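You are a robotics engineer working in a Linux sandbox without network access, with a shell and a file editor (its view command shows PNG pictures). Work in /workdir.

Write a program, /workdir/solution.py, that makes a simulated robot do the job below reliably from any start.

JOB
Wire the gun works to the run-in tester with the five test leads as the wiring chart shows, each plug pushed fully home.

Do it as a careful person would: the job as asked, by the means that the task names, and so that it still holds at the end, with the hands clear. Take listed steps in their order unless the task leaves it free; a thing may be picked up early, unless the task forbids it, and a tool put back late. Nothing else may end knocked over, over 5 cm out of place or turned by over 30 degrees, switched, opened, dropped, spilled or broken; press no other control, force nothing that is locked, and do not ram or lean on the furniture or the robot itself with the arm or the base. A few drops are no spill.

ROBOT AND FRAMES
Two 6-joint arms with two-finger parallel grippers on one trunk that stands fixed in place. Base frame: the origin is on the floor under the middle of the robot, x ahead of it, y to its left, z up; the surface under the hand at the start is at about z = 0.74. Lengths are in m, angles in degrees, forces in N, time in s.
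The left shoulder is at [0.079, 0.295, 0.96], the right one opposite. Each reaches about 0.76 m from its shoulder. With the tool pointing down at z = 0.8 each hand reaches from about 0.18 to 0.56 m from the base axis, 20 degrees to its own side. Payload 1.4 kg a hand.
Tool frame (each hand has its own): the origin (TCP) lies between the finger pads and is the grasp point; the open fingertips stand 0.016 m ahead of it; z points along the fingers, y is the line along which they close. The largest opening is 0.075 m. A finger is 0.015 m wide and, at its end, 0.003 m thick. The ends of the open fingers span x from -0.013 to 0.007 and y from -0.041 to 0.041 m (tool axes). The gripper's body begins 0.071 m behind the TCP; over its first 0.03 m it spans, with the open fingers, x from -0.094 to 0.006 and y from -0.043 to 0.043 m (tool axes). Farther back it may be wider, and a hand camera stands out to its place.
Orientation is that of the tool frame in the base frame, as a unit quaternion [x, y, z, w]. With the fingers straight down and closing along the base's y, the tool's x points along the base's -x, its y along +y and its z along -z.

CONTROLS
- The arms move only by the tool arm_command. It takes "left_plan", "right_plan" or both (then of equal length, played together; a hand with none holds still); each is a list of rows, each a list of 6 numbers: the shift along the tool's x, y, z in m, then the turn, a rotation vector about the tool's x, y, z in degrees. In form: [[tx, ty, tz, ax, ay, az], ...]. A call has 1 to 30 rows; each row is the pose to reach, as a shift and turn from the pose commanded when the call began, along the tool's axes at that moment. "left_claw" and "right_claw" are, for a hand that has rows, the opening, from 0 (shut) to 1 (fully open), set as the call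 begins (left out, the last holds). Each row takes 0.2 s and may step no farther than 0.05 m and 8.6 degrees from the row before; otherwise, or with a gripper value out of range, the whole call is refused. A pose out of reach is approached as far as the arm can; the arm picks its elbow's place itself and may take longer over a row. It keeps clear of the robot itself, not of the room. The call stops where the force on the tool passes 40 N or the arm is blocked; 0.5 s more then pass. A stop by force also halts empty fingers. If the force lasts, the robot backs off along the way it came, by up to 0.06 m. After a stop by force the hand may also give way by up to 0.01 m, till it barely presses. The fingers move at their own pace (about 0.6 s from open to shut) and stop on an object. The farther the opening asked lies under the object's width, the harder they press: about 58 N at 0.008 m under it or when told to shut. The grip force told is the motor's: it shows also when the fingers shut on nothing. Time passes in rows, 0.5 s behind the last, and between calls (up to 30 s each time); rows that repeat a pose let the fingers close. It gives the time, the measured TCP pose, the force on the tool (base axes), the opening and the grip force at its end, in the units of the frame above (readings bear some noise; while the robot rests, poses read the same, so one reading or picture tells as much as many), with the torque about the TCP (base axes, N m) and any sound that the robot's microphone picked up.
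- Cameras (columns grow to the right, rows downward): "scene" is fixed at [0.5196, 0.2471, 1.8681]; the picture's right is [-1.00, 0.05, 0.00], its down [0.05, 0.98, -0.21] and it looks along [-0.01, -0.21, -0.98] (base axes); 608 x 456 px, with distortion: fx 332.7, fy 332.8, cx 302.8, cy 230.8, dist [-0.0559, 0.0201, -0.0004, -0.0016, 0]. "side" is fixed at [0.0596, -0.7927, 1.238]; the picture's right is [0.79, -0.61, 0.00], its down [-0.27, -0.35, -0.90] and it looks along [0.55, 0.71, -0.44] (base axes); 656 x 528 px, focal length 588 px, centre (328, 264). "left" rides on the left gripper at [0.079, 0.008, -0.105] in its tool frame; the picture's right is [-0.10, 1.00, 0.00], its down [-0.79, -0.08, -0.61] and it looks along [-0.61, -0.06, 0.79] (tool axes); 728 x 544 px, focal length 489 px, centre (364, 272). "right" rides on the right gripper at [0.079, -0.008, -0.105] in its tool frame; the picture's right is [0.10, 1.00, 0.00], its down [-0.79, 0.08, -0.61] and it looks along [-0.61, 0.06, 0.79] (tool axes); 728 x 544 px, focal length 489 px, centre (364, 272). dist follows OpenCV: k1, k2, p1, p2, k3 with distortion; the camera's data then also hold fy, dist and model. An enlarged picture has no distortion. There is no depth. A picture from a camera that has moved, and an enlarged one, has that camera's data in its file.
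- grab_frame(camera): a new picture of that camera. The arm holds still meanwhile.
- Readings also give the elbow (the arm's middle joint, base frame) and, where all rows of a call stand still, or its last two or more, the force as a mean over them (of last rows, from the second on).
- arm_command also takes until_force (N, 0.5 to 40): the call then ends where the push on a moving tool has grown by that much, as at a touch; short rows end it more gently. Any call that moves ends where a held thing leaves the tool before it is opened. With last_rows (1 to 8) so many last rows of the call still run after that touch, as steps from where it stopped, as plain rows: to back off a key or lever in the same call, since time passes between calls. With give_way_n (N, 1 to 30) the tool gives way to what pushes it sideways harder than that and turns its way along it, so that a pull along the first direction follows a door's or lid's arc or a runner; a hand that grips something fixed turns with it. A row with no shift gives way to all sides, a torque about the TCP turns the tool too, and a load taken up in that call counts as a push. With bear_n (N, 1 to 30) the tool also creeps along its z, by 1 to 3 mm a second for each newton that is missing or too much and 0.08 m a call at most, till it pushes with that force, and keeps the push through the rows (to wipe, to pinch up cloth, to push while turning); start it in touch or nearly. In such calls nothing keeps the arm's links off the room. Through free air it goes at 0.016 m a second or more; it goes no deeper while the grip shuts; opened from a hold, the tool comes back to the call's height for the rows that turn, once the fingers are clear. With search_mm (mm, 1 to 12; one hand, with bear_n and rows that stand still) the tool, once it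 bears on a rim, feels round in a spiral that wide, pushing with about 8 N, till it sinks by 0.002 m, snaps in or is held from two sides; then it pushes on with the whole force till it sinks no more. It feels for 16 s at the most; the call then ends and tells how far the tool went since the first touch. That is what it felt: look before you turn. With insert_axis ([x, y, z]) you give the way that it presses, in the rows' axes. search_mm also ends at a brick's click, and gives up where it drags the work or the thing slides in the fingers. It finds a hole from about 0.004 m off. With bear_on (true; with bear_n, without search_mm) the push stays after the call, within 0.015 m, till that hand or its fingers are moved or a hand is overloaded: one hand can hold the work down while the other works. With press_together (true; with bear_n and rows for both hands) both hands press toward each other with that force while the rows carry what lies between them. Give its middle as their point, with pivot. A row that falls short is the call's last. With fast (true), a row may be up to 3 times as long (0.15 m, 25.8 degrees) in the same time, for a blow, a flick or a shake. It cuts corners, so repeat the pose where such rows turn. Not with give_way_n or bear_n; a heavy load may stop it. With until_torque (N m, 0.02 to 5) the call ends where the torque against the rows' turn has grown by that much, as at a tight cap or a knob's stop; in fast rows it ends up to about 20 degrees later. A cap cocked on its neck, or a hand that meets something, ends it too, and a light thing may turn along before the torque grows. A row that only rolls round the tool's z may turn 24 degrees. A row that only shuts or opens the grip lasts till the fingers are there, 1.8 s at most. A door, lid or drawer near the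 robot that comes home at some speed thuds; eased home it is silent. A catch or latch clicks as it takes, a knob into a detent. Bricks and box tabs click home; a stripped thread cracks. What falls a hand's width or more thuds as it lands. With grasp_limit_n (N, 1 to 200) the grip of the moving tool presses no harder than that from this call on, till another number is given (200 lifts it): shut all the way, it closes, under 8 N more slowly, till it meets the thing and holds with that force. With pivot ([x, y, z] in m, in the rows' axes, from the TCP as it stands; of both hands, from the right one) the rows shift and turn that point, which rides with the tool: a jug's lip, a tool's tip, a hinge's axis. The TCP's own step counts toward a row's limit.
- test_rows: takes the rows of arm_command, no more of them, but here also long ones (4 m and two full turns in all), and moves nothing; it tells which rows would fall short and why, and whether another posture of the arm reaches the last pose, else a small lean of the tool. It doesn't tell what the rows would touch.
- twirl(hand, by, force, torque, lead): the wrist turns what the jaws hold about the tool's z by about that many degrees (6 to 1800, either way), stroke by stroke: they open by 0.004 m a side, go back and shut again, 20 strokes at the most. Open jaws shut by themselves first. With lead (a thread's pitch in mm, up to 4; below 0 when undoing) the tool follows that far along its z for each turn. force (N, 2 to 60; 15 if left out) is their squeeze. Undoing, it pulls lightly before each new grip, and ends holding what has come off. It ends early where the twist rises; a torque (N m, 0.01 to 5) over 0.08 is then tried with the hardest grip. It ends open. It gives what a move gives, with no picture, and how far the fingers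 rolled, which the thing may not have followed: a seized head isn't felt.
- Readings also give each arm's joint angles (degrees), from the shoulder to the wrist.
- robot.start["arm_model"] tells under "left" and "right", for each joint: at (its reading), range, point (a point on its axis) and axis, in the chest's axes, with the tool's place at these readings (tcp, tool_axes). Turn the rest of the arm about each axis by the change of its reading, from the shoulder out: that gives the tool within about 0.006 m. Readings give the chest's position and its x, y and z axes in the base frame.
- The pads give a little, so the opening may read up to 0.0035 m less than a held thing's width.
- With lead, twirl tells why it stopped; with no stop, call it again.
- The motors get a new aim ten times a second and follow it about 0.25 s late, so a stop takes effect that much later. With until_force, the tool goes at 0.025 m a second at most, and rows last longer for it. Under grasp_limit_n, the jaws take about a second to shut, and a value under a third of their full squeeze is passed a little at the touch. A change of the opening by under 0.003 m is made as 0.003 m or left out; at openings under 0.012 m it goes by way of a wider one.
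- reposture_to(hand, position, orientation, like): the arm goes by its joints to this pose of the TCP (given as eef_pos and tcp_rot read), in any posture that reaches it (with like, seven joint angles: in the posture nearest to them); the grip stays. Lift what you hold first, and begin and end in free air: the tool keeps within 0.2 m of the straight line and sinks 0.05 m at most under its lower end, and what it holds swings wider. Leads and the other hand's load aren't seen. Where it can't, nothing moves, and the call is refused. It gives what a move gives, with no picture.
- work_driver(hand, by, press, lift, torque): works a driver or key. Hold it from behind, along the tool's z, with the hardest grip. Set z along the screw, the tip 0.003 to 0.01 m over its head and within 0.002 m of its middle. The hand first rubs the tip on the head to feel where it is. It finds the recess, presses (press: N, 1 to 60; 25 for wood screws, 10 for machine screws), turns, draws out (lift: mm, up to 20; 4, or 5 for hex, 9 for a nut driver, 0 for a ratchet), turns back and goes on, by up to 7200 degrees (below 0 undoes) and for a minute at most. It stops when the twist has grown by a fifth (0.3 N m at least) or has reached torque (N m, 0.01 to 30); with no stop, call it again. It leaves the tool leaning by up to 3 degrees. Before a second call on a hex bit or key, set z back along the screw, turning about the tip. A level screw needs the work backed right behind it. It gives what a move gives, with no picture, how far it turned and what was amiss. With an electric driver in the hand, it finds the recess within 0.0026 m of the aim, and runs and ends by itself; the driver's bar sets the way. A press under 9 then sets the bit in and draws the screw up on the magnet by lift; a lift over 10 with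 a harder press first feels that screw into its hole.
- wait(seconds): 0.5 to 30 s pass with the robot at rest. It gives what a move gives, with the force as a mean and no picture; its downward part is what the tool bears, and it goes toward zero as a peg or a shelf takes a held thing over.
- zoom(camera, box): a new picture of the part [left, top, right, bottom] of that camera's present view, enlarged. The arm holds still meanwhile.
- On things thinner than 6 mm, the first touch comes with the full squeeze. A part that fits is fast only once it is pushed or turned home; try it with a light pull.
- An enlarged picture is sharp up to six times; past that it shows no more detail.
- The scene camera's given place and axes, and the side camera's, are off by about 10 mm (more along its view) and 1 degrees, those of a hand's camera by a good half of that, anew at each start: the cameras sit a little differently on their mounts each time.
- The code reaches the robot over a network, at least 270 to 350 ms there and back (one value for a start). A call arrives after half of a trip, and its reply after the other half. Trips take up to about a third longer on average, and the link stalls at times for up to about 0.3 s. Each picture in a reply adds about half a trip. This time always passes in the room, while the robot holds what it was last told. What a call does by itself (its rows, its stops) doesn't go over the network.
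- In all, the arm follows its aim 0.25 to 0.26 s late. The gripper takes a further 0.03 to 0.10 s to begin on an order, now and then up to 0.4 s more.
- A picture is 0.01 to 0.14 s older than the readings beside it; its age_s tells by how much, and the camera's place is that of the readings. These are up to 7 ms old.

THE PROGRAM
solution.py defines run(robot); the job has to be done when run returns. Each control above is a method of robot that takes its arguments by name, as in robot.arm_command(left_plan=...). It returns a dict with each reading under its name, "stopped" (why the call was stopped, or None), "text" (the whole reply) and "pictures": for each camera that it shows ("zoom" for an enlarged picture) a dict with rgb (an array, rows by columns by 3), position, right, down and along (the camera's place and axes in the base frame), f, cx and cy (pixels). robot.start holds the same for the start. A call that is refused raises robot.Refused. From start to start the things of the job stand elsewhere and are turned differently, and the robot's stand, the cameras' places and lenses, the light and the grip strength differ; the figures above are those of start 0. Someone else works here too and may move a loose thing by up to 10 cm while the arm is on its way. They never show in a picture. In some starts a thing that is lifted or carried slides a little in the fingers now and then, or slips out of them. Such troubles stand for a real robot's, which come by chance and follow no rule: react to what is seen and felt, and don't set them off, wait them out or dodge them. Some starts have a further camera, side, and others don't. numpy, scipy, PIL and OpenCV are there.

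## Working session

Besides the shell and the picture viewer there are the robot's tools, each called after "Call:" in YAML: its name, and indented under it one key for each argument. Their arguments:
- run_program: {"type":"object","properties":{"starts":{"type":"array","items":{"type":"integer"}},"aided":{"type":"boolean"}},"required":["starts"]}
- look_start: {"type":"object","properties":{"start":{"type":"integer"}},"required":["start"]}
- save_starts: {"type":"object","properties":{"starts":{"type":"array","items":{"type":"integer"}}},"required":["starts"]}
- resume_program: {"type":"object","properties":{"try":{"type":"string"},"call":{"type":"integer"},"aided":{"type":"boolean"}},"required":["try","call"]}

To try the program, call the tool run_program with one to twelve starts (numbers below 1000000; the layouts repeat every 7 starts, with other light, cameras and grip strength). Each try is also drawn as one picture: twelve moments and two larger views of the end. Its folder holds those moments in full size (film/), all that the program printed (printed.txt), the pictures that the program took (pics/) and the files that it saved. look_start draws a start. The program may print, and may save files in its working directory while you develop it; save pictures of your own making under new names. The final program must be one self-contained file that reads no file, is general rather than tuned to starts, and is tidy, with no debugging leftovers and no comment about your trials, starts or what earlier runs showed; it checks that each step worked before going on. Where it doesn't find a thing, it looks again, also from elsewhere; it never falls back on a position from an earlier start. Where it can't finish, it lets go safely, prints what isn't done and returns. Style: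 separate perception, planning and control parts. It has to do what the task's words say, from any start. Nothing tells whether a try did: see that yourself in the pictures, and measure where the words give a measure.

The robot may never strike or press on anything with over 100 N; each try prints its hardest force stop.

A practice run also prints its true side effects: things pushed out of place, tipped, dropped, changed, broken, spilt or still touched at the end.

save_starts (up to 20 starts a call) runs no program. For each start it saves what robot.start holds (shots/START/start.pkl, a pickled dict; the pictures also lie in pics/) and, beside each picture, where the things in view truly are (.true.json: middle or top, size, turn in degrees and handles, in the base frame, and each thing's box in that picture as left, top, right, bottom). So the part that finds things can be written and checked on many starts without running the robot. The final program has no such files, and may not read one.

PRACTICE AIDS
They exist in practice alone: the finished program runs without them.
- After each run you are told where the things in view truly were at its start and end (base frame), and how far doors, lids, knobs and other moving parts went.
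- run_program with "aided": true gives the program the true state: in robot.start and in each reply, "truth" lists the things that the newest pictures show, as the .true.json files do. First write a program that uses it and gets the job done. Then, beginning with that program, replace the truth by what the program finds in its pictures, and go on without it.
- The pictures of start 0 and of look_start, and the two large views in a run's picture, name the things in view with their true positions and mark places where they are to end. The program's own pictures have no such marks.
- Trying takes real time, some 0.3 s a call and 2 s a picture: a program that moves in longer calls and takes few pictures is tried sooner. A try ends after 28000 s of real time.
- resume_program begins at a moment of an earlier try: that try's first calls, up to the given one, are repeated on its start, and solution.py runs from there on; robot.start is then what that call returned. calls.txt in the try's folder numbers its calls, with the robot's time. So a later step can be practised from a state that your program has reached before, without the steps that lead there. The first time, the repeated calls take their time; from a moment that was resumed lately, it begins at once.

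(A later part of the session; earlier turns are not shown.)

View /workdir/tmp/a.png

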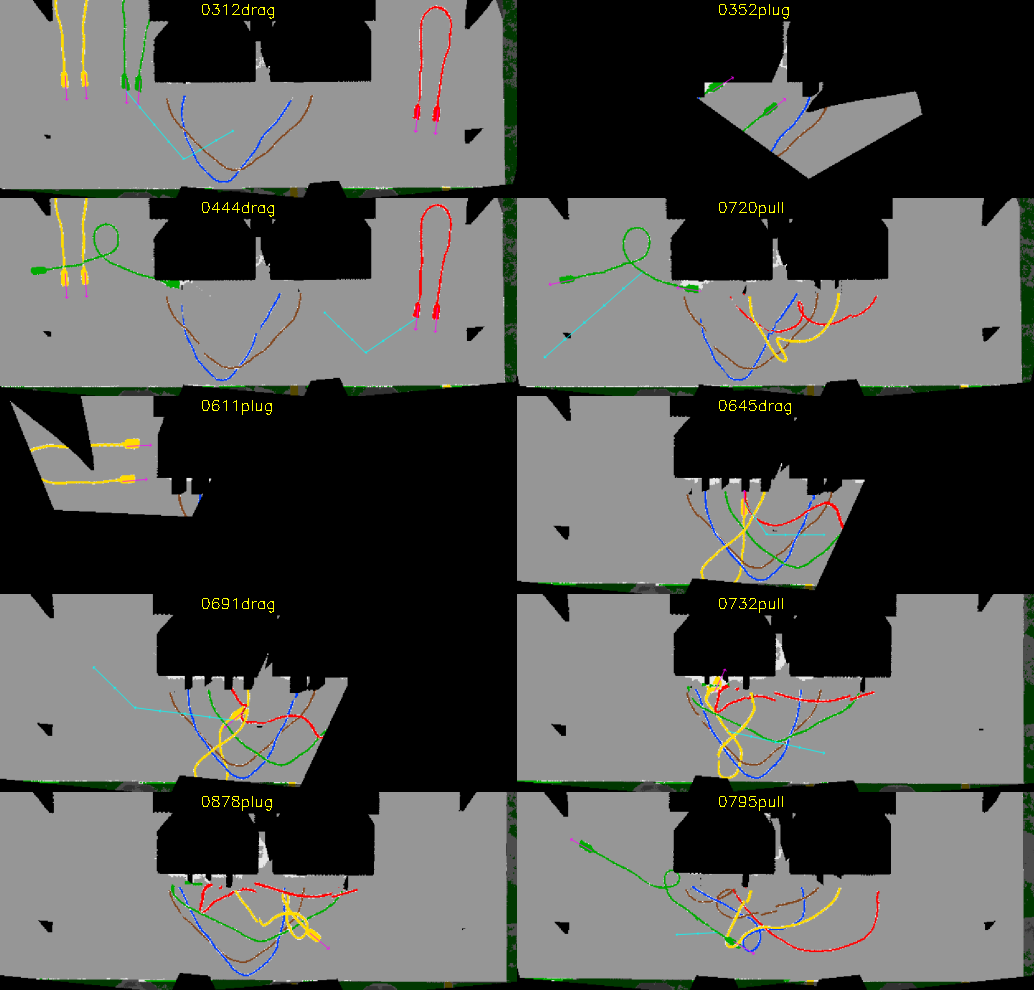

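```bash
cd /workdir; wc -l src/*.py; cat build.sh; cat dev.py; cat src/e_bench.py
```

```text
   237 src/a_geometry.py
   267 src/b_panels.py
   172 src/c_plugs.py
    88 src/d_calib.py
   213 src/e_bench.py
    99 src/f_chart.py
   291 src/g_plan.py
   219 src/h_arm.py
   121 src/i_survey.py
   308 src/j_skills.py
   260 src/k_job.py
  2275 total
#!/bin/bash
cd /workdir; cat src/*.py > core.py
"""Development harness: logs calls, stores shots, saves and restores state."""
import pickle,os,time,re,traceback
import core
from core import *
np.set_printoptions(precision=4,suppress=True,linewidth=200)
MM=np.array([1e3,1e3,1e3,57.3,57.3,57.3])
_log=None
def log(*a):
    global _log
    if _log is None:_log=open('log.txt','w')
    print(*a,file=_log,flush=True)
def load(f): return pickle.load(open(f,'rb'))
class Rec:
    def __init__(s,r,start=None):
        s.r=r;s.start=start or r.start;s.Refused=r.Refused;s.n=0;s.last=r.start;s.pics=0;s.truth=None
    def __getattr__(s,name):
        def call(**kw):
            s.n+=1;rep=getattr(s.r,name)(**kw)
            if 'time_s' in rep and 'left_eef_pos' in rep: s.last=rep
            if rep.get('truth'): s.truth=rep['truth']
            return rep
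        return call
_play=Arm.play
def play(s,commands,opening=None,**o):
    ok=_play(s,commands,opening,**o);r=s.robot.last;P=s.pose;e=pose_error(s.read,commands[-1])*MM
    log(f"  c{s.robot.n} t={r['time_s']} {s.hand[0]} n={len(commands)} {P[:3,3]} {tool_angles(P[:3,:3]).round(1)} e={e.round(1)} F={s.force} gap={s.gap} g={r[s.hand+'_grip_force']} {o or ''}"+('' if ok else ' || '+str(r['stopped']))+''.join(' || '+l for l in r['text'].split('\n') if re.search('sound|click|thud|heard|went since|short',l)))
    return ok
Arm.play=play
_shoot=Arm.shoot
def shoot(s,*a):
    shot=_shoot(s,*a);k=s.robot.pics;s.robot.pics+=1
    pickle.dump(dict(shot=shot,camera=s.model.camera(shot),tool=s.pose,mount=s.model.mount,balance=s.balance,truth=getattr(s.robot,'truth',None)),open(f'p{k:03d}.pkl','wb'))
    cv2.imwrite(f'p{k:03d}.jpg',shot.picture['rgb'][:,:,::-1]);log(f'  c{s.robot.n} picture {k}')
    return shot
Arm.shoot=shoot
def fixed(rec,cam,point=None,w=200):
    if point is None: p=rec.grab_frame(camera=cam)['pictures'][cam]
    else:
        p=rec.start['pictures'][cam];u,v=View(p,reported_camera(p),1).project(point);H,W=p['rgb'].shape[:2];h=w*H/W
        u=np.clip(u,w/2,W-w/2);v=np.clip(v,h/2,H-h/2);p=rec.zoom(camera=cam,box=[int(u-w/2),int(v-h/2),int(u+w/2),int(v+h/2)])['pictures']['zoom']
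    k=rec.pics;rec.pics+=1;cv2.imwrite(f'p{k:03d}.jpg',p['rgb'][:,:,::-1]);log(f'  c{rec.n} picture {k} {cam}')
def save(name,rec,arms,**more):
    st={h:{k:v for k,v in vars(a).items() if k!='robot'} for h,a in arms.items()}
    pickle.dump((rec.n,rec.start,st,more),open(name+'.state','wb'));log(f'STATE {name} at call {rec.n}')
def restore(robot,f):
    n,start,st,more=load(f);rec=Rec(robot,start);rec.n=n;arms={}
    for h in HANDS:
        a=arms[h]=Arm.__new__(Arm);a.sounds='';a.frame=start['pictures'][h];vars(a).update(st[h]);a.robot=rec
    return rec,arms,more
def vload(f):
    d=load(f);return View(d['shot'].picture,d['camera'],d['balance']),d
WIRING={c:{'tester':t,'gun works':g} for c,t,g in (('brown',0,1),('blue',1,0),('green',2,3),('red',3,4),('yellow',4,2))}
PAL=np.array([(0,0,0),(150,150,150),(230,230,230),(30,70,130),(255,60,0),(0,170,0),(0,0,255),(0,220,255)],np.uint8)
def draw_bench(b,f,plugs=True,paths=()):
    im=PAL[b.cells+3].copy();im[b.top==0]//=3;im=cv2.resize(im,None,fx=1.5,fy=1.5,interpolation=cv2.INTER_NEAREST)
    px=lambda p:tuple(np.int32((np.asarray(p)[:2]-PLACES[0,0])/CELL*1.5)[::-1].tolist())
    for (n,c),L in list(b.found.items()):
        if n==0:
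            for s,P in list(b.loose_plugs(c)) if plugs else []: cv2.arrowedLine(im,px(apply(P,[-.03,0,0])),px(apply(P,[.03,0,0])),(255,0,255),1,cv2.LINE_AA)
    for path in paths:
        for a,c in zip(path,path[1:]): cv2.arrowedLine(im,px(a),px(c),(255,255,0),1,cv2.LINE_AA,0,.08)
    cv2.imwrite(f,im[::-1,::-1][60:460,40:-40])
class FakeRobot:
    def __init__(s): s.start={};s.Refused=Exception
def offline(run,name='scan',pics=None):
    import glob
    rec,arms,m=restore(FakeRobot(),f'{run}/{name}.state');b=Bench(m['panels'],WIRING)
    for f in sorted(glob.glob(f'{run}/p*.pkl'))[-10:] if pics is None else [f'{run}/p{k:03d}.pkl' for k in pics]:
        v,d=vload(f)
        for part in gripper_parts(d['shot'].gap)[:-1]: v.hide(part,d['tool'])
        v.hidden=cv2.dilate(v.hidden,np.ones((3,3)));b.absorb(v)
    b.outline_top()
    return arms,b
def fmt(w):
    return (np.asarray(w)*MM).round(1) if isinstance(w,np.ndarray) and w.shape==(6,) else w
core.note=lambda *w:log('    >',*map(fmt,w))
core.print=lambda *w:(log('PRINT',*w),print(*w))
def hook(name):
    f=getattr(Job,name)
    def g(s,colour,arm,plug,*a):
        rec=arm.robot;tag=f's{rec.n}'
        save(tag,rec,s.arms,panels=s.bench.panels,seated=s.bench.seated,top=s.bench.top,floor=s.bench.floor,active=s.active and s.active.hand)
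        log('STEP',name,colour,arm.hand,plug[:2,3],round(yaw_of(plug[:,0])),*((a[0].reverse,a[0].tilt,'->',a[1][-1][:2,3],[round(yaw_of(P[:,0])) for P in a[1]]) if name!='plug_in' else a),'t',rec.last['time_s'])
        draw_bench(s.bench,f'map{rec.n:04d}{name[:4]}.png',True,[[plug[:3,3]]+[P[:3,3] for P in a[1]]] if name!='plug_in' else ())
        if rec.n>rec.limit: raise KeyboardInterrupt
        return f(s,colour,arm,plug,*a)
    setattr(Job,name,g)
hook('plug_in');hook('drag');hook('pull')
def main(robot,state=None,limit=5000):
    try:
        if state:
            rec,arms,m=restore(robot,state);b=Bench(m['panels'],WIRING);b.seated=m.get('seated',set());b.top=m.get('top',b.top);b.floor=m.get('floor',b.floor)
        else:
            rec=Rec(robot);arms={h:Arm(rec,h) for h in HANDS};m={};P,L=survey(arms);W=read_chart(arms,P,L);log('WIRING OK' if W==WIRING else f'WIRING WRONG {W}');b=Bench(P,W);save('survey',rec,arms,panels=b.panels)
        rec.limit=limit;job=Job(arms,b);job.active=arms.get(m.get('active'));undone=job.wire()
        if job.active: park(job.active)
        log('END',undone)
    except BaseException: log(traceback.format_exc())
def full(robot,limit=1900):
    rec=Rec(robot);rec.limit=limit;rc=core.read_chart;wire=Job.wire
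    def chart(arms,P,L):
        W=rc(arms,P,L);log('WIRING OK' if W==WIRING else f'WIRING WRONG {W}');save('survey',rec,arms,panels=P);return W
    def w(s):
        u=wire(s);log('END',u);return u
    core.read_chart=chart;Job.wire=w
    try: core.run(rec)
    except BaseException: log(traceback.format_exc())

# =============================================================================
# Perception: the bench and what is on it
# =============================================================================

CELL = 0.002
PLACES = np.stack(np.meshgrid(np.arange(0.14, 0.8, CELL), np.arange(-0.72, 0.72, CELL), indexing="ij"), -1)
UNSEEN, BARE, OTHER = -3, -2, -1        # a cell holds one of these, or the number of a lead
PANEL_BOXES = {"tester": [((0.0, -0.119, -SOCKET_HEIGHT), (0.100, 0.119, 0.035))],
               "gun works": [((0.0, -0.119, -SOCKET_HEIGHT), (0.030, 0.119, 0.035)),
                             ((0.03, -0.119, -SOCKET_HEIGHT), (0.120, 0.119, 0.050))]}
CHART_BOX = ((0.15, -0.27, -SOCKET_HEIGHT), (0.36, 0.27, 0.31))         # from between the panels
ROBOT_BOX = ((-0.3, -0.36, 0.0), (0.132, 0.36, 1.0))
EDGE_STRIP = 0.024          # how far in from an edge the floor may seem to reach
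STRAND_STEP = 0.005
SEATED_PLUG_BOX = ((-0.05, -0.008, -0.008), (0.0, 0.008, 0.008))


class Bench:
    """The fixtures, the plugs that are home, and what the latest views show of the loose leads."""

    def __init__(self, panels, wiring):
        self.panels, self.wiring = panels, wiring
        self.height = np.mean([panel[2, 3] for panel in panels.values()]) - SOCKET_HEIGHT
        self.seated = set()
        self.top, self.floor = np.zeros((2, *PLACES.shape[:2]), np.uint8)
        self.forget()

    def forget(self):
        """Drops the views, once a lead may have moved."""
        self.cells = np.full(PLACES.shape[:2], UNSEEN)
        self.views, self.found, self.scanned = [], {}, set()

    def socket(self, colour, kind):
        return self.panels[kind] @ pose(SOCKET_OFFSETS[self.wiring[colour][kind]] * Y)

    def open_ends(self, colour):
        return [kind for kind in self.panels if (colour, kind) not in self.seated]

    def anchors(self, colour, besides=None):
        """Where the lead comes out of its seated plugs, on the map."""
        return [apply(self.socket(colour, kind), -0.05 * X)[:2] for kind in self.panels
                if kind != besides and (colour, kind) in self.seated]

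    def obstacles(self):
        """Boxes, as (frame, low, high), round all that stands fast on the bench."""
        between = pose(np.mean([panel[:3, 3] for panel in self.panels.values()], axis=0),
                       self.panels["tester"][:3, :3])
        return ([(panel, *box) for kind, panel in self.panels.items() for box in PANEL_BOXES[kind]]
                + [(self.socket(*end), *SEATED_PLUG_BOX) for end in self.seated] + [(between, *CHART_BOX)])

    def clearance(self, points):
        """How far points lie from the fixtures and from the robot's body."""
        return np.min([box_distance(points, *box) for box in [*self.obstacles(), (np.eye(4), *ROBOT_BOX)]], axis=0)

    def places(self, rise):
        return np.dstack([PLACES, np.full(PLACES.shape[:2], self.height + rise)])

    def screen(self, view):
        """Hides the fixtures in a view, so that their paint is not taken for a lead."""
        for frame, low, high in self.obstacles():
            view.hide(lattice(box_corners(np.subtract(low, 0.002), np.add(high, 0.002)), (8, 8, 8)), frame)
        return view

    def absorb(self, view):
        """Enters a view in the map."""
        self.views.append(self.screen(view))
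        _, saturation, value = view.hsv.transpose(2, 0, 1)
        shown = np.where((saturation < 0.2) & (value > 0.17), BARE, OTHER)
        for number, colour in enumerate(LEAD_COLOURS):
            shown[lead_mask(view, colour)] = number
        shown[view.hidden > 0] = UNSEEN
        places = self.places(0.002)
        pixels = np.float32(np.clip(view.project(places) - 0.5, -10, 10000))
        cells = cv2.remap(np.int16(shown), pixels[..., 0], pixels[..., 1], cv2.INTER_NEAREST,
                          borderMode=cv2.BORDER_CONSTANT, borderValue=UNSEEN)
        seen = (cells != UNSEEN) & (unit(view.camera[:3, 3] - places)[..., 2] > 0.5)
        self.cells[seen] = cells[seen]

    def outline_top(self):
        """Widens the bench top to take in all large bare patches, less the strips of floor at its edges."""
        plain = cv2.morphologyEx(np.uint8(self.cells == BARE), cv2.MORPH_OPEN, np.ones((15, 15)))
        _, parts, stats, _ = cv2.connectedComponentsWithStats(plain)
        wide = (parts > 0) & (stats[parts, cv2.CC_STAT_AREA] * CELL ** 2 > 0.008)
        wide &= cv2.blur(np.float32(wide), (121, 1), borderType=cv2.BORDER_CONSTANT) > 0.45
        if wide.any():
            cv2.fillConvexPoly(self.top, cv2.convexHull(cv2.findNonZero(wide | self.top)), 1)
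        covered = np.uint8((self.cells > BARE) & (self.room_to_edge() < 0.04))
        for strip in (np.ones((5, 41)), np.ones((41, 5))):
            self.floor |= cv2.morphologyEx(covered, cv2.MORPH_OPEN, strip, borderValue=0)
        self.floor[wide] = 0
        self.top[self.floor > 0] = 0

    @staticmethod
    def at(chart, points):
        """A map's values at points."""
        index = np.rint((np.asarray(points)[..., :2] - PLACES[0, 0]) / CELL).astype(int)
        return chart[tuple(np.moveaxis(np.clip(index, 0, np.array(chart.shape) - 1), -1, 0))]

    def room_to_edge(self):
        return CELL * cv2.distanceTransform(np.pad(self.top, 1), cv2.DIST_L2, 5)[1:-1, 1:-1]

    def front_edge(self):
        """The x at which the bench top ends toward the robot."""
        return PLACES[self.top.mean(1) > 0.3, 0, 0].min(initial=PLACES[-1, 0, 0])

    def hangs_over(self, colour):
        """Whether a lead runs out over the front edge."""
        return (PLACES[self.lead(colour), 0] < self.front_edge() + 0.016).sum() > 2

    def lead(self, colour):
        """The cells that a lead lies on, without the strips of floor that show along the edges."""
        to_edge = self.room_to_edge()
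        coloured = (self.cells == list(LEAD_COLOURS).index(colour)) & (to_edge > 0.008)
        _, parts = cv2.connectedComponents(cv2.dilate(np.uint8(coloured), np.ones((5, 5))))
        return coloured & np.isin(parts, parts[coloured & (to_edge > EDGE_STRIP)])

    def leads(self, besides=None):
        return np.any([self.lead(colour) for colour in LEAD_COLOURS if colour != besides], axis=0)

    def room_to_leads(self, besides=None):
        """Each cell's distance from the leads and from what is unknown."""
        taken = cv2.medianBlur(np.uint8(self.cells == UNSEEN), 5) | self.leads(besides) | (self.top == 0)
        return CELL * cv2.distanceTransform(np.uint8(taken == 0), cv2.DIST_L2, 5)

    def loose_plugs(self, colour, least_match=0.55):
        """The lead's plugs that the views show lying on the bench, as (match, pose), best first."""
        for number, view in enumerate(self.views):
            if (number, colour) not in self.found:
                self.found[number, colour] = find_plugs(view, colour, self.places(PLUG_RADIUS))
        on_bench = (self.room_to_edge() > EDGE_STRIP) | self.lead(colour)
        plugs = [fit for number in range(len(self.views)) for fit in self.found[number, colour]
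                 if self.at(on_bench, apply(fit[1], PLUG_MIDDLE))]
        return distinct_plugs(plugs, least_match)[:len(self.open_ends(colour))]

    def crowding(self, colour, plug):
        """The share of the fingers' room beside a plug that other leads and its twin take up."""
        beside = apply(plug, lattice(box_corners((-0.03, -0.017, 0), (-0.004, 0.017, 0)), (14, 18, 1)))
        taken = self.at(self.leads(colour), beside)
        for _, twin in self.loose_plugs(colour):
            if twin is not plug:
                taken |= box_distance(beside, twin, (-BODY_LENGTH, 0, -0.01), (0, 0, 0.01)) < PLUG_RADIUS
        return taken.mean()

    def lead_under(self, colour, kind):
        """The other lead that passes close under a lead's socket, if any does."""
        near = np.linalg.norm(PLACES - self.socket(colour, kind)[:2, 3], axis=-1) < 0.045
        cells = {other: (self.lead(other) & near).sum() for other in LEAD_COLOURS if other != colour}
        return max(cells, key=cells.get) if max(cells.values()) > 8 else None

    def way_along(self, colour, start):
        """For each cell of a lead, the least length of lead that can lie between it and a point."""
        own = self.lead(colour)
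        straight = np.linalg.norm(PLACES - start, axis=-1)
        band = cv2.dilate(np.uint8(own), np.ones((7, 7)))
        reached = np.uint8(own & (straight < straight[own].min() + CELL))
        way = np.zeros(own.shape)
        for step in range(round(LEAD_LENGTH / CELL)):
            kernel = cv2.getStructuringElement(cv2.MORPH_CROSS if step % 2 else cv2.MORPH_RECT, (3, 3))
            grown = cv2.dilate(reached, kernel) & band
            way[grown > reached] = straight[own].min() + step * CELL
            reached = grown
        return np.maximum(way, straight)

    def strand(self, colour, plug):
        """Points along the lead from a loose plug's tail on, as far as it can be followed."""
        near = cv2.GaussianBlur(np.float32(self.lead(colour)), (0, 0), 1.0)
        heading, bends = yaw_of(-plug[:, 0]), np.arange(-30, 31, 5)
        points = list(apply(plug, np.outer(np.arange(-0.04 + STRAND_STEP, -0.041, -STRAND_STEP), X))[:, :2])
        while len(points) * STRAND_STEP < LEAD_LENGTH / 2:
            ways = np.array([yawed(heading + bend)[:2, 0] for bend in bends])
            cover = self.at(near, points[-1] + np.arange(0.002, 0.024, 0.002)[:, None, None] * ways).mean(0)
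            best = np.argmax(cover - 0.002 * np.abs(bends))
            if cover[best] < 0.08:
                break
            points.append(points[-1] + STRAND_STEP * ways[best])
            heading += bends[best]
        return np.array(points)

    def runs_onto_fixture(self, colour, plug):
        """Whether the lead, followed from a plug, passes out of sight at one of the fixtures."""
        points = self.strand(colour, plug)
        beyond = np.r_[points[-1] + 0.03 * unit(points[-1] - points[-2]), self.height + SOCKET_HEIGHT]
        return len(points) * STRAND_STEP < 0.15 and any(
            box_distance(beyond, panel, *box) < 0.022 for kind, panel in self.panels.items() for box in PANEL_BOXES[kind])

    def free_stretches(self, colour, plug):
        """Places where the fingers can pinch a lead, as poses like a plug's.

        Each comes with the length of lead from there to the loose end, the shortest first.
        """
        own = self.lead(colour)
        if own.sum() < 30:
            return []
        beyond = np.full(own.shape, LEAD_LENGTH / 2)
        free = own & (self.room_to_leads(colour) > 0.014)
        for anchor in self.anchors(colour):
            beyond = np.maximum(LEAD_LENGTH - 0.05 - self.way_along(colour, anchor), 0.05)
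        for anchor in chain(*map(self.anchors, self.wiring)):
            free &= np.linalg.norm(PLACES - anchor, axis=-1) > 0.065
        for _, other in self.loose_plugs(colour):
            free &= np.linalg.norm(PLACES - apply(other, PLUG_MIDDLE)[:2], axis=-1) > 0.035
            for number, point in enumerate([] if plug is None else self.strand(colour, other)):
                length = 0.035 + number * STRAND_STEP
                beyond[np.linalg.norm(PLACES - point, axis=-1) < 0.006] = length if other is plug else LEAD_LENGTH - length
        free &= beyond < 0.36
        stretches = []
        for point, length in sorted(zip(PLACES[free], beyond[free]), key=lambda place: place[1]):
            stretch = lead_stretch(PLACES[own], point, self.height)
            if stretch is not None and all(np.linalg.norm(stretch[:3, 3] - other[:3, 3]) > 0.015
                                           for other, _ in stretches):
                stretches.append((stretch, length))
        return stretches
```

```bash
cd /workdir; cat src/g_plan.py
```

```text
# =============================================================================
# Planning
# A plug goes into its socket held from behind. One that lies the wrong way for
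# that is first taken from its pin's end and dragged round.
# =============================================================================

GRASP_OPENING = 0.028
HOVER = 0.055
HARDEST_PUSH = 25.0
HAND_POINTS = np.concatenate(gripper_parts(GRASP_OPENING))
DRAG_RISE = 0.025
DRAG_RUN_IN = 0.14
TRAIL = 0.12                # the way over which a dragged lead swings in behind its plug
CROWDED = 0.03              # the share of the fingers' room that other leads may take up
PINCH_SKEWS = (0, -22, 22)  # how far from square to a lead the fingers may shut on it
LONGEST_PULL = 0.36
OUTER_CORNER = np.array([0.30, 0.53])
LEAD_REACH = 0.40           # how far from a seated end the other one may be taken
HOIST = np.array([0.64, 0.49, 0.56])        # over the bench, from where a whole lead hangs free


class Grip:
    """A way to hold a lying plug; `tool` is the tool's pose in the plug's frame."""

    def __init__(self, reverse, tilt):
        self.reverse, self.tilt = reverse, tilt
        sine, cosine = np.sin(np.radians(tilt)), np.cos(np.radians(tilt))
        behind = 0.015 + (-0.008 if reverse else 0.022) * sine
        above = 0.015 * cosine + 0.006 * sine - PLUG_RADIUS + 0.002
        self.swing = 115.0 - 0.58 * tilt        # how far the hand can face away from its arm's bearing
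        self.tool = pose([-behind, 0, above], tool_rotation(180 * reverse, tilt))

    def on(self, plug):
        """The tool's pose at a lying plug. For plugging in, it follows a tail that the lead holds up."""
        pitch = pitch_of(plug[:, 0])
        return pitched(level(plug), pitch if self is PLUGGING_GRIP and pitch > 6 else 0) @ self.tool


PLUGGING_GRIP = Grip(False, 33)
DRAGGING_GRIPS = [Grip(reverse, tilt) for tilt in (3, 12, 22, -8, 33) for reverse in (True, False)]


def can_take(bench, arm, plug, grip, margin=0.008):
    """Whether the hand can come down on a plug without touching the fixtures."""
    tools = [shifted(grip.on(plug), rise * Z) for rise in (0.0, HOVER / 2, HOVER)]
    return (all(arm.kinematics.reaches(tool, 600 * margin) for tool in tools[::2])
            and bench.clearance(np.concatenate([apply(tool, HAND_POINTS) for tool in tools])).min() > margin)


def plugging_pose(arm, socket, tool=PLUGGING_GRIP.tool):
    """The plug's pose in a socket, rolled as suits the arm best, and the joints' room there."""
    def room(plug):
        joints = arm.kinematics.solve(plug @ tool)
        if joints is None:
            return -90.0
        jacobian = arm.kinematics.jacobian(joints, inverse(tool)[:3, 3])
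        aim = joints + np.degrees(jacobian[:3].T @ plug[:3, 0] * HARDEST_PUSH / JOINT_STIFFNESS)
        return min(arm.kinematics.room(joints), arm.kinematics.room(aim) + 5.0)

    rolls = sorted(range(-40, 41, 5), key=abs)
    plugs = [rolled(socket, roll) for roll in rolls]
    rooms = [room(plug) for plug in plugs]
    best = int(np.argmax(np.minimum(rooms, 18.0) - 0.1 * np.abs(rolls)))
    return plugs[best], rooms[best]


def able_arms(arms, socket):
    """The arms that can push a plug into a socket, the one with more room first."""
    rooms = {arm: plugging_pose(arm, socket)[1] for arm in arms}
    return [arm for arm in sorted(arms, key=rooms.get, reverse=True) if rooms[arm] > 4.0]


def urgent_plugs(bench, plugs, socket):
    """Of two plugs, one that must not be left lying, as the lead would then swing out over the bench's edge."""
    def room(plug):
        ends = np.array([apply(frame, -TAIL_END * X) for frame in (plug, socket)])
        bend = np.sqrt(max((LEAD_LENGTH / 2 - TAIL_END) ** 2 - (np.ptp(ends[:, 1]) / 2) ** 2, 0.0))
        return ends[:, 0].mean() - bend - bench.front_edge()

    return [plug for plug in sorted(plugs, key=room)[:1] if len(plugs) == 2 and room(plug) < 0.0]


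def plan_plugging(bench, colour, plugs, takers):
    """An arm and a plug that it can take from behind as it lies, or None."""
    for plug in sorted(plugs, key=lambda plug: bench.crowding(colour, plug)):
        for arm in takers:
            if bench.crowding(colour, plug) < CROWDED and all(
                    can_take(bench, arm, plug @ pose(rotation=yawed(off)), PLUGGING_GRIP, 0.006) for off in (-4, 4)):
                return arm, plug
    return None


def trailing(heading, way):
    """The heading that a plug has once it has been dragged along a straight way."""
    off = np.radians(wrap(heading - yaw_of(way.T)))
    left = 2 * np.arctan(np.tan(off / 2) * np.exp(-np.linalg.norm(way, axis=-1) / TRAIL))
    return heading + np.degrees(left - off)


def drag_poses(arm, grip, plug, corners):
    """The held plug's poses along a path, turned after its lead as far as the wrist allows.

    The last pose is turned on toward the arm's bearing, as the plug will spring back a little.
    """
    place, heading = plug[:2, 3], yaw_of(plug[:, 0])
    facing = 180 * grip.reverse
    heading = facing + arm.kinematics.bearing(place) + wrap(heading - facing - arm.kinematics.bearing(place))
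    poses = []
    for number, corner in enumerate(corners, 1):
        count = int(np.linalg.norm(corner - place) / 0.07) + 1
        way = (corner - place) / count
        for steps_left in reversed(range(count)):
            place, heading = place + way, trailing(heading, way)
            bearing = arm.kinematics.bearing(place)
            if number == len(corners) and not steps_left:
                heading += np.clip(wrap(bearing - heading), -25, 25)
            held = np.clip(heading, facing + bearing - grip.swing, facing + bearing + grip.swing)
            poses.append(pose([*place, plug[2, 3] + DRAG_RISE], yawed(held)))
    return poses


def rate_drags(bench, colour, plug, goal, within, taker):
    """Two-legged paths that leave a plug where that arm can take it from behind, best first."""
    x, y, angle = (values.ravel() for values in np.meshgrid(
        np.arange(0.27, 0.56, 0.02), np.arange(-0.56, 0.57, 0.02), np.radians(np.arange(0, 360, 15))))
    ends = np.c_[x, y]
    turns = ends - DRAG_RUN_IN * np.c_[np.cos(angle), np.sin(angle)]
    headings = trailing(trailing(yaw_of(plug[:, 0]), turns - plug[:2, 3]), ends - turns)
    margin = PLUGGING_GRIP.swing - np.abs(wrap(headings - taker.kinematics.bearing(ends)))
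    axes = np.c_[np.cos(np.radians(headings)), np.sin(np.radians(headings))]
    to_leads, to_edge = bench.room_to_leads(), bench.room_to_edge()
    room = np.min([bench.at(to_leads, ends + along * axes) for along in (0.01, -0.015, -0.04)], axis=0)
    good = (margin > 15) & (bench.at(to_edge, ends) > 0.06) & (bench.at(to_edge, turns) > 0.02)
    good &= (room > 0.012) & (np.linalg.norm(ends - taker.kinematics.points[0, :2], axis=1) < 0.52)
    to_goal = np.linalg.norm(ends - goal[:2], axis=1)
    good &= to_goal < within
    to_fixtures = bench.clearance(bench.places(0.035))
    for along, aside in product((0.03, -0.03, -0.09, -0.14), (-0.047, 0.047)):
        good &= bench.at(to_fixtures, ends + along * axes + aside * axes[:, ::-1] * [-1, 1]) > 0.015
    for anchor in bench.anchors(colour):
        good &= np.linalg.norm(np.stack([ends, turns]) - anchor, axis=-1).max(0) < LEAD_REACH
    crossed = bench.at(to_leads, np.linspace(plug[:2, 3], ends, 20)[3:]) < 0.015
    cost = (np.linalg.norm(turns - plug[:2, 3], axis=1) + 0.7 * to_goal
            - 0.005 * np.minimum(margin, 45) - 5.0 * np.minimum(room, 0.045) + 0.4 * crossed.mean(0)
            + 0.001 * np.abs(wrap(headings - np.degrees(angle))))
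    return [(cost[i], turns[i], ends[i], headings[i]) for i in np.flatnonzero(good)[np.argsort(cost[good])]]


def possible_holds(bench, arms, plug):
    return [(arm, grip) for arm in arms
            for grip in [grip for grip in DRAGGING_GRIPS if can_take(bench, arm, plug, grip)][:2]]


def can_carry(bench, arm, grip, poses):
    """Whether the hand can take what it holds through these poses and lay it down at the last."""
    points = np.concatenate([apply(held @ grip.tool, HAND_POINTS) for held in poses])
    return (bench.clearance(points).min() > 0.012 and can_take(bench, arm, shifted(poses[-1], -DRAG_RISE * Z), grip, 0.005)
            and all(arm.kinematics.reaches(held @ grip.tool, 3.0) for held in poses))


def drag_along(bench, holds, plug, corners):
    """The drag along these corners as (arm, plug, grip, poses), if one of the holds can make it."""
    for arm, grip in holds:
        poses = drag_poses(arm, grip, plug, corners)
        if can_carry(bench, arm, grip, poses):
            return arm, plug, grip, poses
    return None


def slide_along(bench, holds, stretch, end):
    """The same for a straight drag on which the hand does not turn."""
    way = np.r_[end - stretch[:2, 3], 0.0]
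    poses = [shifted(stretch, share * way + DRAG_RISE * Z) for share in (0.25, 0.5, 0.75, 1.0)]
    return next(((arm, stretch, grip, poses) for arm, grip in holds if can_carry(bench, arm, grip, poses)), None)


def plan_drag(bench, colour, plugs, arms, takers, goal, within=np.inf):
    """The best drag that leaves one of the plugs near a goal and ready for one of the takers, or None."""
    plans = []
    for plug in plugs:
        holds = possible_holds(bench, arms, plug)
        for taker in takers if holds else []:
            for cost, corner, end, heading in rate_drags(bench, colour, plug, goal, within, taker)[:300]:
                serves = all(can_take(bench, taker, pose([*end, plug[2, 3]], yawed(heading + off)),
                                      PLUGGING_GRIP) for off in (-8, 8))
                plan = drag_along(bench, holds, plug, (corner, end)) if serves else None
                if plan is not None:
                    plans.append((cost + 2.0 * bench.crowding(colour, plug), plan))
                    break
    return min(plans, key=lambda rated: rated[0])[1] if plans else None


def rate_pulls(bench, colour, plug, stretch, beyond):
    """Places to draw a stretch of lead to, so that the plug at its end comes into the open; best first."""
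    x, y = np.meshgrid(np.arange(0.26, 0.56, 0.02), np.arange(-0.56, 0.57, 0.02))
    ends, start, to_edge = np.c_[x.ravel(), y.ravel()], stretch[:2, 3], bench.room_to_edge()
    stuck = start if plug is None else plug[:2, 3]
    drawn = np.linalg.norm(ends - stuck, axis=1) - (0.0 if plug is None else beyond)
    good = (drawn > 0.04) & (bench.at(to_edge, ends) > 0.04) & (np.linalg.norm(ends - start, axis=1) < LONGEST_PULL)
    for anchor in bench.anchors(colour):
        good &= np.linalg.norm(ends - anchor, axis=1) < LEAD_REACH + 0.04 - beyond
    for _, loose in bench.loose_plugs(colour):
        length = 0.0 if plug is None else beyond if loose is plug else LEAD_LENGTH - beyond
        place = loose[:2, 3]
        if np.linalg.norm(place - start) > length - 0.06:       # a straight lead can shove its plug off the bench
            shoved = place + np.maximum((ends - start) @ unit(place - start), 0.0)[:, None] * unit(place - start)
            good &= bench.at(to_edge, shoved) >= min(bench.at(to_edge, place), 0.04)
    landing = np.c_[ends + beyond * unit(stuck - ends), np.full(len(ends), stretch[2, 3])]
    worth = (np.minimum(drawn, 0.1) + np.minimum(bench.clearance(landing), 0.1)
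             + 2.0 * np.minimum(bench.at(bench.room_to_leads(colour), landing), 0.04)
             - 0.1 * np.linalg.norm(ends - start, axis=1))
    return ends[good][np.argsort(-worth[good])]


def plan_pull(bench, colour, plug, stretches, arms):
    """A drag by the lead itself, which draws an awkward or hidden plug into the open; or None."""
    for (straight, beyond), skew in product(stretches[:40], PINCH_SKEWS):
        stretch = straight @ pose(PLUG_MIDDLE, yawed(skew)) @ pose(-PLUG_MIDDLE)
        holds = possible_holds(bench, arms, stretch)
        for end in rate_pulls(bench, colour, plug, stretch, beyond)[:60] if holds else []:
            if plan := drag_along(bench, holds, stretch, [end]) or slide_along(bench, holds, stretch, end):
                return plan
    return None


def stuck_plugs(bench, colour, plugs, arms):
    """The plugs that lie too close to a fixture or to other leads to be taken."""
    return [plug for plug in plugs if bench.crowding(colour, plug) > CROWDED or not possible_holds(bench, arms, plug)]


def plan_drawing_out(bench, colour, plugs, arms):
    """A drag to the outer corner of the bench, which draws a lead away from the fixtures; or None."""
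    plugs = sorted(plugs, key=lambda plug: -abs(plug[1, 3]))
    for plug in plugs:
        corner = OUTER_CORNER * [1, np.sign(plugs[0][1, 3])]
        if np.linalg.norm(plug[:2, 3] - corner) > 0.16:
            if plan := plan_drag(bench, colour, [plug], arms, arms, corner, 0.1):
                return plan
    return None


def resting_places(bench, colour, kind):
    """Places to lay a plug that is taken out, best first: free ones, far out to the side where its lead lies."""
    socket, anchors = bench.socket(colour, kind)[:2, 3], bench.anchors(colour, kind)
    if anchors:
        side = 1 if socket[1] > anchors[0][1] else -1
        spots = [(x, side * y, 70 * side) for x, y in product(np.arange(0.26, 0.41, 0.02), np.arange(-0.1, 0.54, 0.02))
                 if np.linalg.norm([x, side * y] - anchors[0]) < LEAD_REACH]
    else:
        side = 1 if np.r_[PLACES[bench.lead(colour)], [socket]][:, 1].mean() > socket[1] else -1
        spots = [(x, way * y, 100 * way) for way, x, y in product((1, -1), (0.47, 0.44, 0.41), (0.48, 0.51, 0.54))]
    places = [pose([x, y, bench.height + PLUG_RADIUS], yawed(heading)) for x, y, heading in spots]
    to_leads = bench.room_to_leads()
    return sorted(places, key=lambda place: -side * place[1, 3] - 20 * min(bench.at(to_leads, apply(place, PLUG_MIDDLE)), 0.035))


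def plan_unplugging(bench, colour, kind, arms):
    """An arm to pull a plug out, and the plug's way from there to a resting place; or None.

    A lead whose other end is loose is hoisted on the way, which draws that end up from wherever it is.
    """
    socket = bench.socket(colour, kind)
    homes = {arm: plugging_pose(arm, socket)[0] for arm in able_arms(arms, socket)}
    for place, (arm, home) in product(resting_places(bench, colour, kind), homes.items()):
        poses = [shifted(home @ pose(-0.07 * X), 0.06 * Z), shifted(place, 0.09 * Z), shifted(place, DRAG_RISE * Z)]
        if not bench.anchors(colour, kind):
            side = np.sign(place[1, 3])
            poses.insert(1, pitched(pose(HOIST * [1, side, 1] + bench.height * Z, yawed(side * 20)), -55))
        if can_carry(bench, arm, PLUGGING_GRIP, poses):
            return arm, poses
    return None


def first_end(bench, colour):
    """The panel to plug into next: while both are open, the one nearer to the lead."""
    middle = PLACES[bench.lead(colour)].mean(0) if bench.lead(colour).any() else np.zeros(2)
    return min(bench.open_ends(colour), key=lambda kind: np.linalg.norm(bench.socket(colour, kind)[:2, 3] - middle))


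def choose_lead(bench, colours):
    """Of these leads, the one whose plugs lie nearest the way of all the others."""
    front = np.mean([panel[:3, 3] for panel in bench.panels.values()], axis=0) - 0.3 * X

    def rank(colour):
        plugs = [plug for _, plug in bench.loose_plugs(colour)]
        missing = len(bench.open_ends(colour)) - len(plugs)
        return missing + sum(np.linalg.norm(plug[:3, 3] - front) + bench.crowding(colour, plug)
                             for plug in plugs) / max(len(plugs), 1)

    return min(colours, key=rank)
```

```bash
cd /workdir; cat src/k_job.py
```

```text
# =============================================================================
# Control: the job
# =============================================================================

MOST_STEPS = 9              # for one plug at a go
MOST_FREEINGS = 3
MOST_ROUNDS = 6
HOME_GAP = 0.001
PINCH_GAP = 0.0014          # what a lead behind a plug leaves at the least
SOCKET_VIEWS = ((0, 15), (25, 25), (-25, 25))       # heading from the arm's bearing, tilt


class Job:
    def __init__(self, arms, bench):
        self.arms, self.bench = arms, bench
        self.active = None
        self.tried, self.pinches = [], []

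    def use(self, arm):
        """Parks the other arm, so that this one has the bench to itself."""
        if self.active not in (None, arm):
            park(self.active)
        self.active = arm
        return arm

    def look_round(self, poses=SCAN_POSES):
        """Scans, one by one, the halves of the bench that have not been seen since something moved."""
        for arm in sorted(self.arms.values(), key=lambda arm: arm is not self.active):
            if (arm.hand, poses) not in self.bench.scanned:
                scan(self.use(arm), self.bench, poses)
                yield

    def glance(self, plug):
        """Looks at a plug that the active hand has just laid down."""
        arm, middle = self.active, apply(plug, PLUG_MIDDLE)
        bearing = arm.kinematics.bearing(middle)
        for heading, distance in product((np.clip(bearing, -30, 30), bearing), (0.28, 0.24)):
            target = arm.viewpoint(middle, tool_rotation(heading, 0), distance, 170)
            if arm.kinematics.reaches(target):
                arm.travel(target, opening=FULL_OPENING)
                self.bench.absorb(arm.look())
                return

    @contextmanager
    def handling(self, arm, colour):
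        """A piece of work on a lead, which leaves things tidy where it goes wrong."""
        handling = Handling(self.use(arm), self.bench, colour)
        try:
            yield handling
        except Setback as setback:
            print(f"Trying again, as {setback}.")
            self.bench.forget()
            handling.give_up()

    def is_new(self, step, place, most=2):
        """Whether this kind of step is still worth a try at this place."""
        return sum(kind == step and np.linalg.norm(place[:2, 3] - at[:2, 3]) < 0.014 for kind, at in self.tried) < most

    def plug_in(self, colour, arm, plug, kind):
        self.tried.append(("plug in", plug))
        gap = None
        with self.handling(arm, colour) as handling:
            handling.take(plug, PLUGGING_GRIP)
            self.bench.forget()
            if handling.plug_in(kind):
                gap = measure_gap(arm, self.bench, colour, kind)
        if handling.carried and (gap is None or gap > HOME_GAP):
            self.make_sure(colour, kind)

    def drag(self, colour, arm, plug, grip, poses):
        self.tried.append(("drag", plug))
        with self.handling(arm, colour) as handling:
            handling.take(plug, grip)
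            self.bench.forget()
            handling.drag(poses)
            handling.check_hold()
            self.glance(handling.put_down())

    def pull(self, colour, arm, stretch, grip, poses):
        self.tried.append(("pull", stretch))
        with self.handling(arm, colour) as handling:
            handling.pinch(stretch, grip)
            self.bench.forget()
            handling.drag(poses)
            handling.put_down()

    def inspect(self, colour, kind):
        """How far a plug stands out from its socket; None where no view shows it there."""
        arm = self.use(next(arm for hand, arm in self.arms.items() if OWN_PANEL[hand] == kind))
        middle = apply(self.bench.socket(colour, kind), PLUG_MIDDLE)
        for heading, tilt in SOCKET_VIEWS:
            rotation = tool_rotation(np.clip(arm.kinematics.bearing(middle), -30, 30) + heading, tilt)
            target = arm.viewpoint(middle, rotation, 0.22, 150)
            if arm.kinematics.reaches(target):
                arm.travel(target, opening=FULL_OPENING)
                gap = measure_gap(arm, self.bench, colour, kind)
                if gap is not None:
                    return gap
        return None

    def make_sure(self, colour, kind):
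        """Looks whether a plug is fully home, and pushes it again if it stands out."""
        for pushes_left in (2, 1, 0):
            gap = self.inspect(colour, kind)
            if gap is None:
                self.bench.seated.discard((colour, kind))
                self.bench.forget()
                return False
            self.bench.seated.add((colour, kind))
            if gap < HOME_GAP or not pushes_left:
                return gap < HOME_GAP
            if pushes_left == 1 and gap > PINCH_GAP and self.free_pinched_lead(colour, kind):
                return False
            with self.handling(able_arms(self.arms.values(), self.bench.socket(colour, kind))[0], colour) as handling:
                handling.press_home(handling.take_in_socket(kind, gap))

    def free_pinched_lead(self, colour, kind):
        """Takes out a plug that has another lead caught behind it, and moves that; tells whether it has."""
        bench = self.bench
        bench.forget()
        bench.absorb(self.active.look())
        other = bench.lead_under(colour, kind)
        if other is None or self.pinches.count((colour, kind)) > 1:
            return False
        print(f"The {colour} plug pinches the {other} lead against the {kind}.")
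        self.pinches.append((colour, kind))
        self.unplug(colour, kind)
        if (other, kind) in bench.seated:
            self.unplug(other, kind)
        elif not bench.anchors(other):
            self.disentangle(other)
        return True

    def advance(self, colour, kind):
        """Takes the next step toward a socket, looking round as far as it takes to find one."""
        bench = self.bench
        for _ in chain([None], self.look_round(), self.look_round(SEARCH_POSES)):
            plugs = [plug for _, plug in bench.loose_plugs(colour)]
            urgent = urgent_plugs(bench, plugs, bench.socket(colour, kind))
            if self.bring(colour, kind, urgent) or (bench.scanned or not urgent) and self.bring(colour, kind, plugs):
                return
            if len(bench.scanned) > 1 and (plugs or bench.hangs_over(colour)):
                break
        if not plugs and bench.hangs_over(colour):
            raise Unfinished(f"the {colour} lead hangs over the bench's edge")
        if not self.pull_on(colour, [*plugs, None]):
            raise Unfinished(f"no plug of the {colour} lead can be taken")

    def bring(self, colour, kind, plugs):
        """Plugs in one of these plugs, or else drags one to where it can be; tells whether either was tried."""
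        bench, arms = self.bench, list(self.arms.values())
        socket = bench.socket(colour, kind)
        takers = able_arms(arms, socket) if plugs else []
        if plan := plan_plugging(bench, colour, [plug for plug in plugs if self.is_new("plug in", plug)], takers):
            self.plug_in(colour, *plan, kind)
        elif plan := plan_drag(bench, colour, [plug for plug in plugs if self.is_new("drag", plug) and bench.scanned],
                               arms, takers, socket[:3, 3]):
            self.drag(colour, *plan)
        return plan is not None

    def pull_on(self, colour, plugs):
        """Draws the first of these plugs that allows it into the open by its lead; tells whether one did."""
        for plug in plugs:
            stretches = [place for place in self.bench.free_stretches(colour, plug) if self.is_new("pull", place[0], 1)]
            if plan := plan_pull(self.bench, colour, plug, stretches, self.arms.values()):
                self.pull(colour, *plan)
                return True
        return False

    def disentangle(self, colour):
        """Frees a loose lead that lies over a fixture or has a plug that cannot be taken."""
        bench, arms = self.bench, list(self.arms.values())
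        for _ in range(MOST_FREEINGS):
            list(self.look_round())
            plugs = [plug for _, plug in bench.loose_plugs(colour)]
            stuck = stuck_plugs(bench, colour, plugs, arms)
            draped = any(bench.runs_onto_fixture(colour, plug) for plug in plugs)
            if len(plugs) == 2 and not stuck and not draped:
                return
            if draped or not self.pull_on(colour, stuck):
                free = [plug for plug in plugs if not any(plug is other for other in stuck)]
                plan = plan_drawing_out(bench, colour, free, arms)
                if plan is None:
                    return
                self.drag(colour, *plan)

    def unplug(self, colour, kind):
        """Takes a plug out of its socket again and lays it on the bench."""
        list(self.look_round())
        if plan := plan_unplugging(self.bench, colour, kind, self.arms.values()):
            with self.handling(plan[0], colour) as handling:
                self.bench.forget()
                handling.unplug(kind, plan[1])

    def connect(self, colour):
        """Plugs in both ends of a lead."""
        if not self.bench.anchors(colour):
            self.disentangle(colour)
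        while self.bench.open_ends(colour):
            kind = first_end(self.bench, colour)
            for _ in range(MOST_STEPS):
                self.advance(colour, kind)
                if (colour, kind) in self.bench.seated:
                    break
            else:
                raise Unfinished(f"the {colour} lead would not go into the {kind}")

    def connect_all(self):
        """Gives each lead with an open end one go."""
        bench = self.bench
        waiting = [colour for colour in bench.wiring if bench.open_ends(colour)]
        while waiting:
            begun = [colour for colour in waiting if bench.anchors(colour)]
            if not begun:
                list(self.look_round())
            colour = choose_lead(bench, begun or waiting)
            waiting.remove(colour)
            try:
                self.connect(colour)
            except Unfinished as reason:
                print(f"Left for later, as {reason}.")
                for kind in bench.panels:           # or the next leads would bury it
                    if (colour, kind) in bench.seated:
                        self.unplug(colour, kind)

    def wire(self):
        """Works and checks in rounds; gives the (colour, panel) of the plugs that are not home."""
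        bench = self.bench
        undone = ends = [(colour, kind) for kind in bench.panels for colour in
                         sorted(bench.wiring, key=lambda colour: bench.wiring[colour][kind])]
        for _ in range(MOST_ROUNDS):
            self.tried.clear()
            try:
                self.connect_all()
                undone = [end for end in ends if not (end in bench.seated and self.make_sure(*end))]
            except Setback as setback:
                print(f"Beginning anew, as {setback}.")
                bench.forget()
                with suppress(Setback):
                    self.active.withdraw()
            if not undone:
                break
        return undone


def run(robot):
    arms = {hand: Arm(robot, hand) for hand in HANDS}
    try:
        panels, labels = survey(arms)
        job = Job(arms, Bench(panels, read_chart(arms, panels, labels)))
        for colour, kind in job.wire():
            print(f"Not done: the {colour} lead is not plugged fully home in the {kind}.")
    except (Setback, Unfinished, robot.Refused) as reason:
        print(f"Not done: the wiring was broken off, as {reason}.")
    for arm in arms.values():
        with suppress(Setback, robot.Refused):
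            arm.withdraw()
            park(arm)
```

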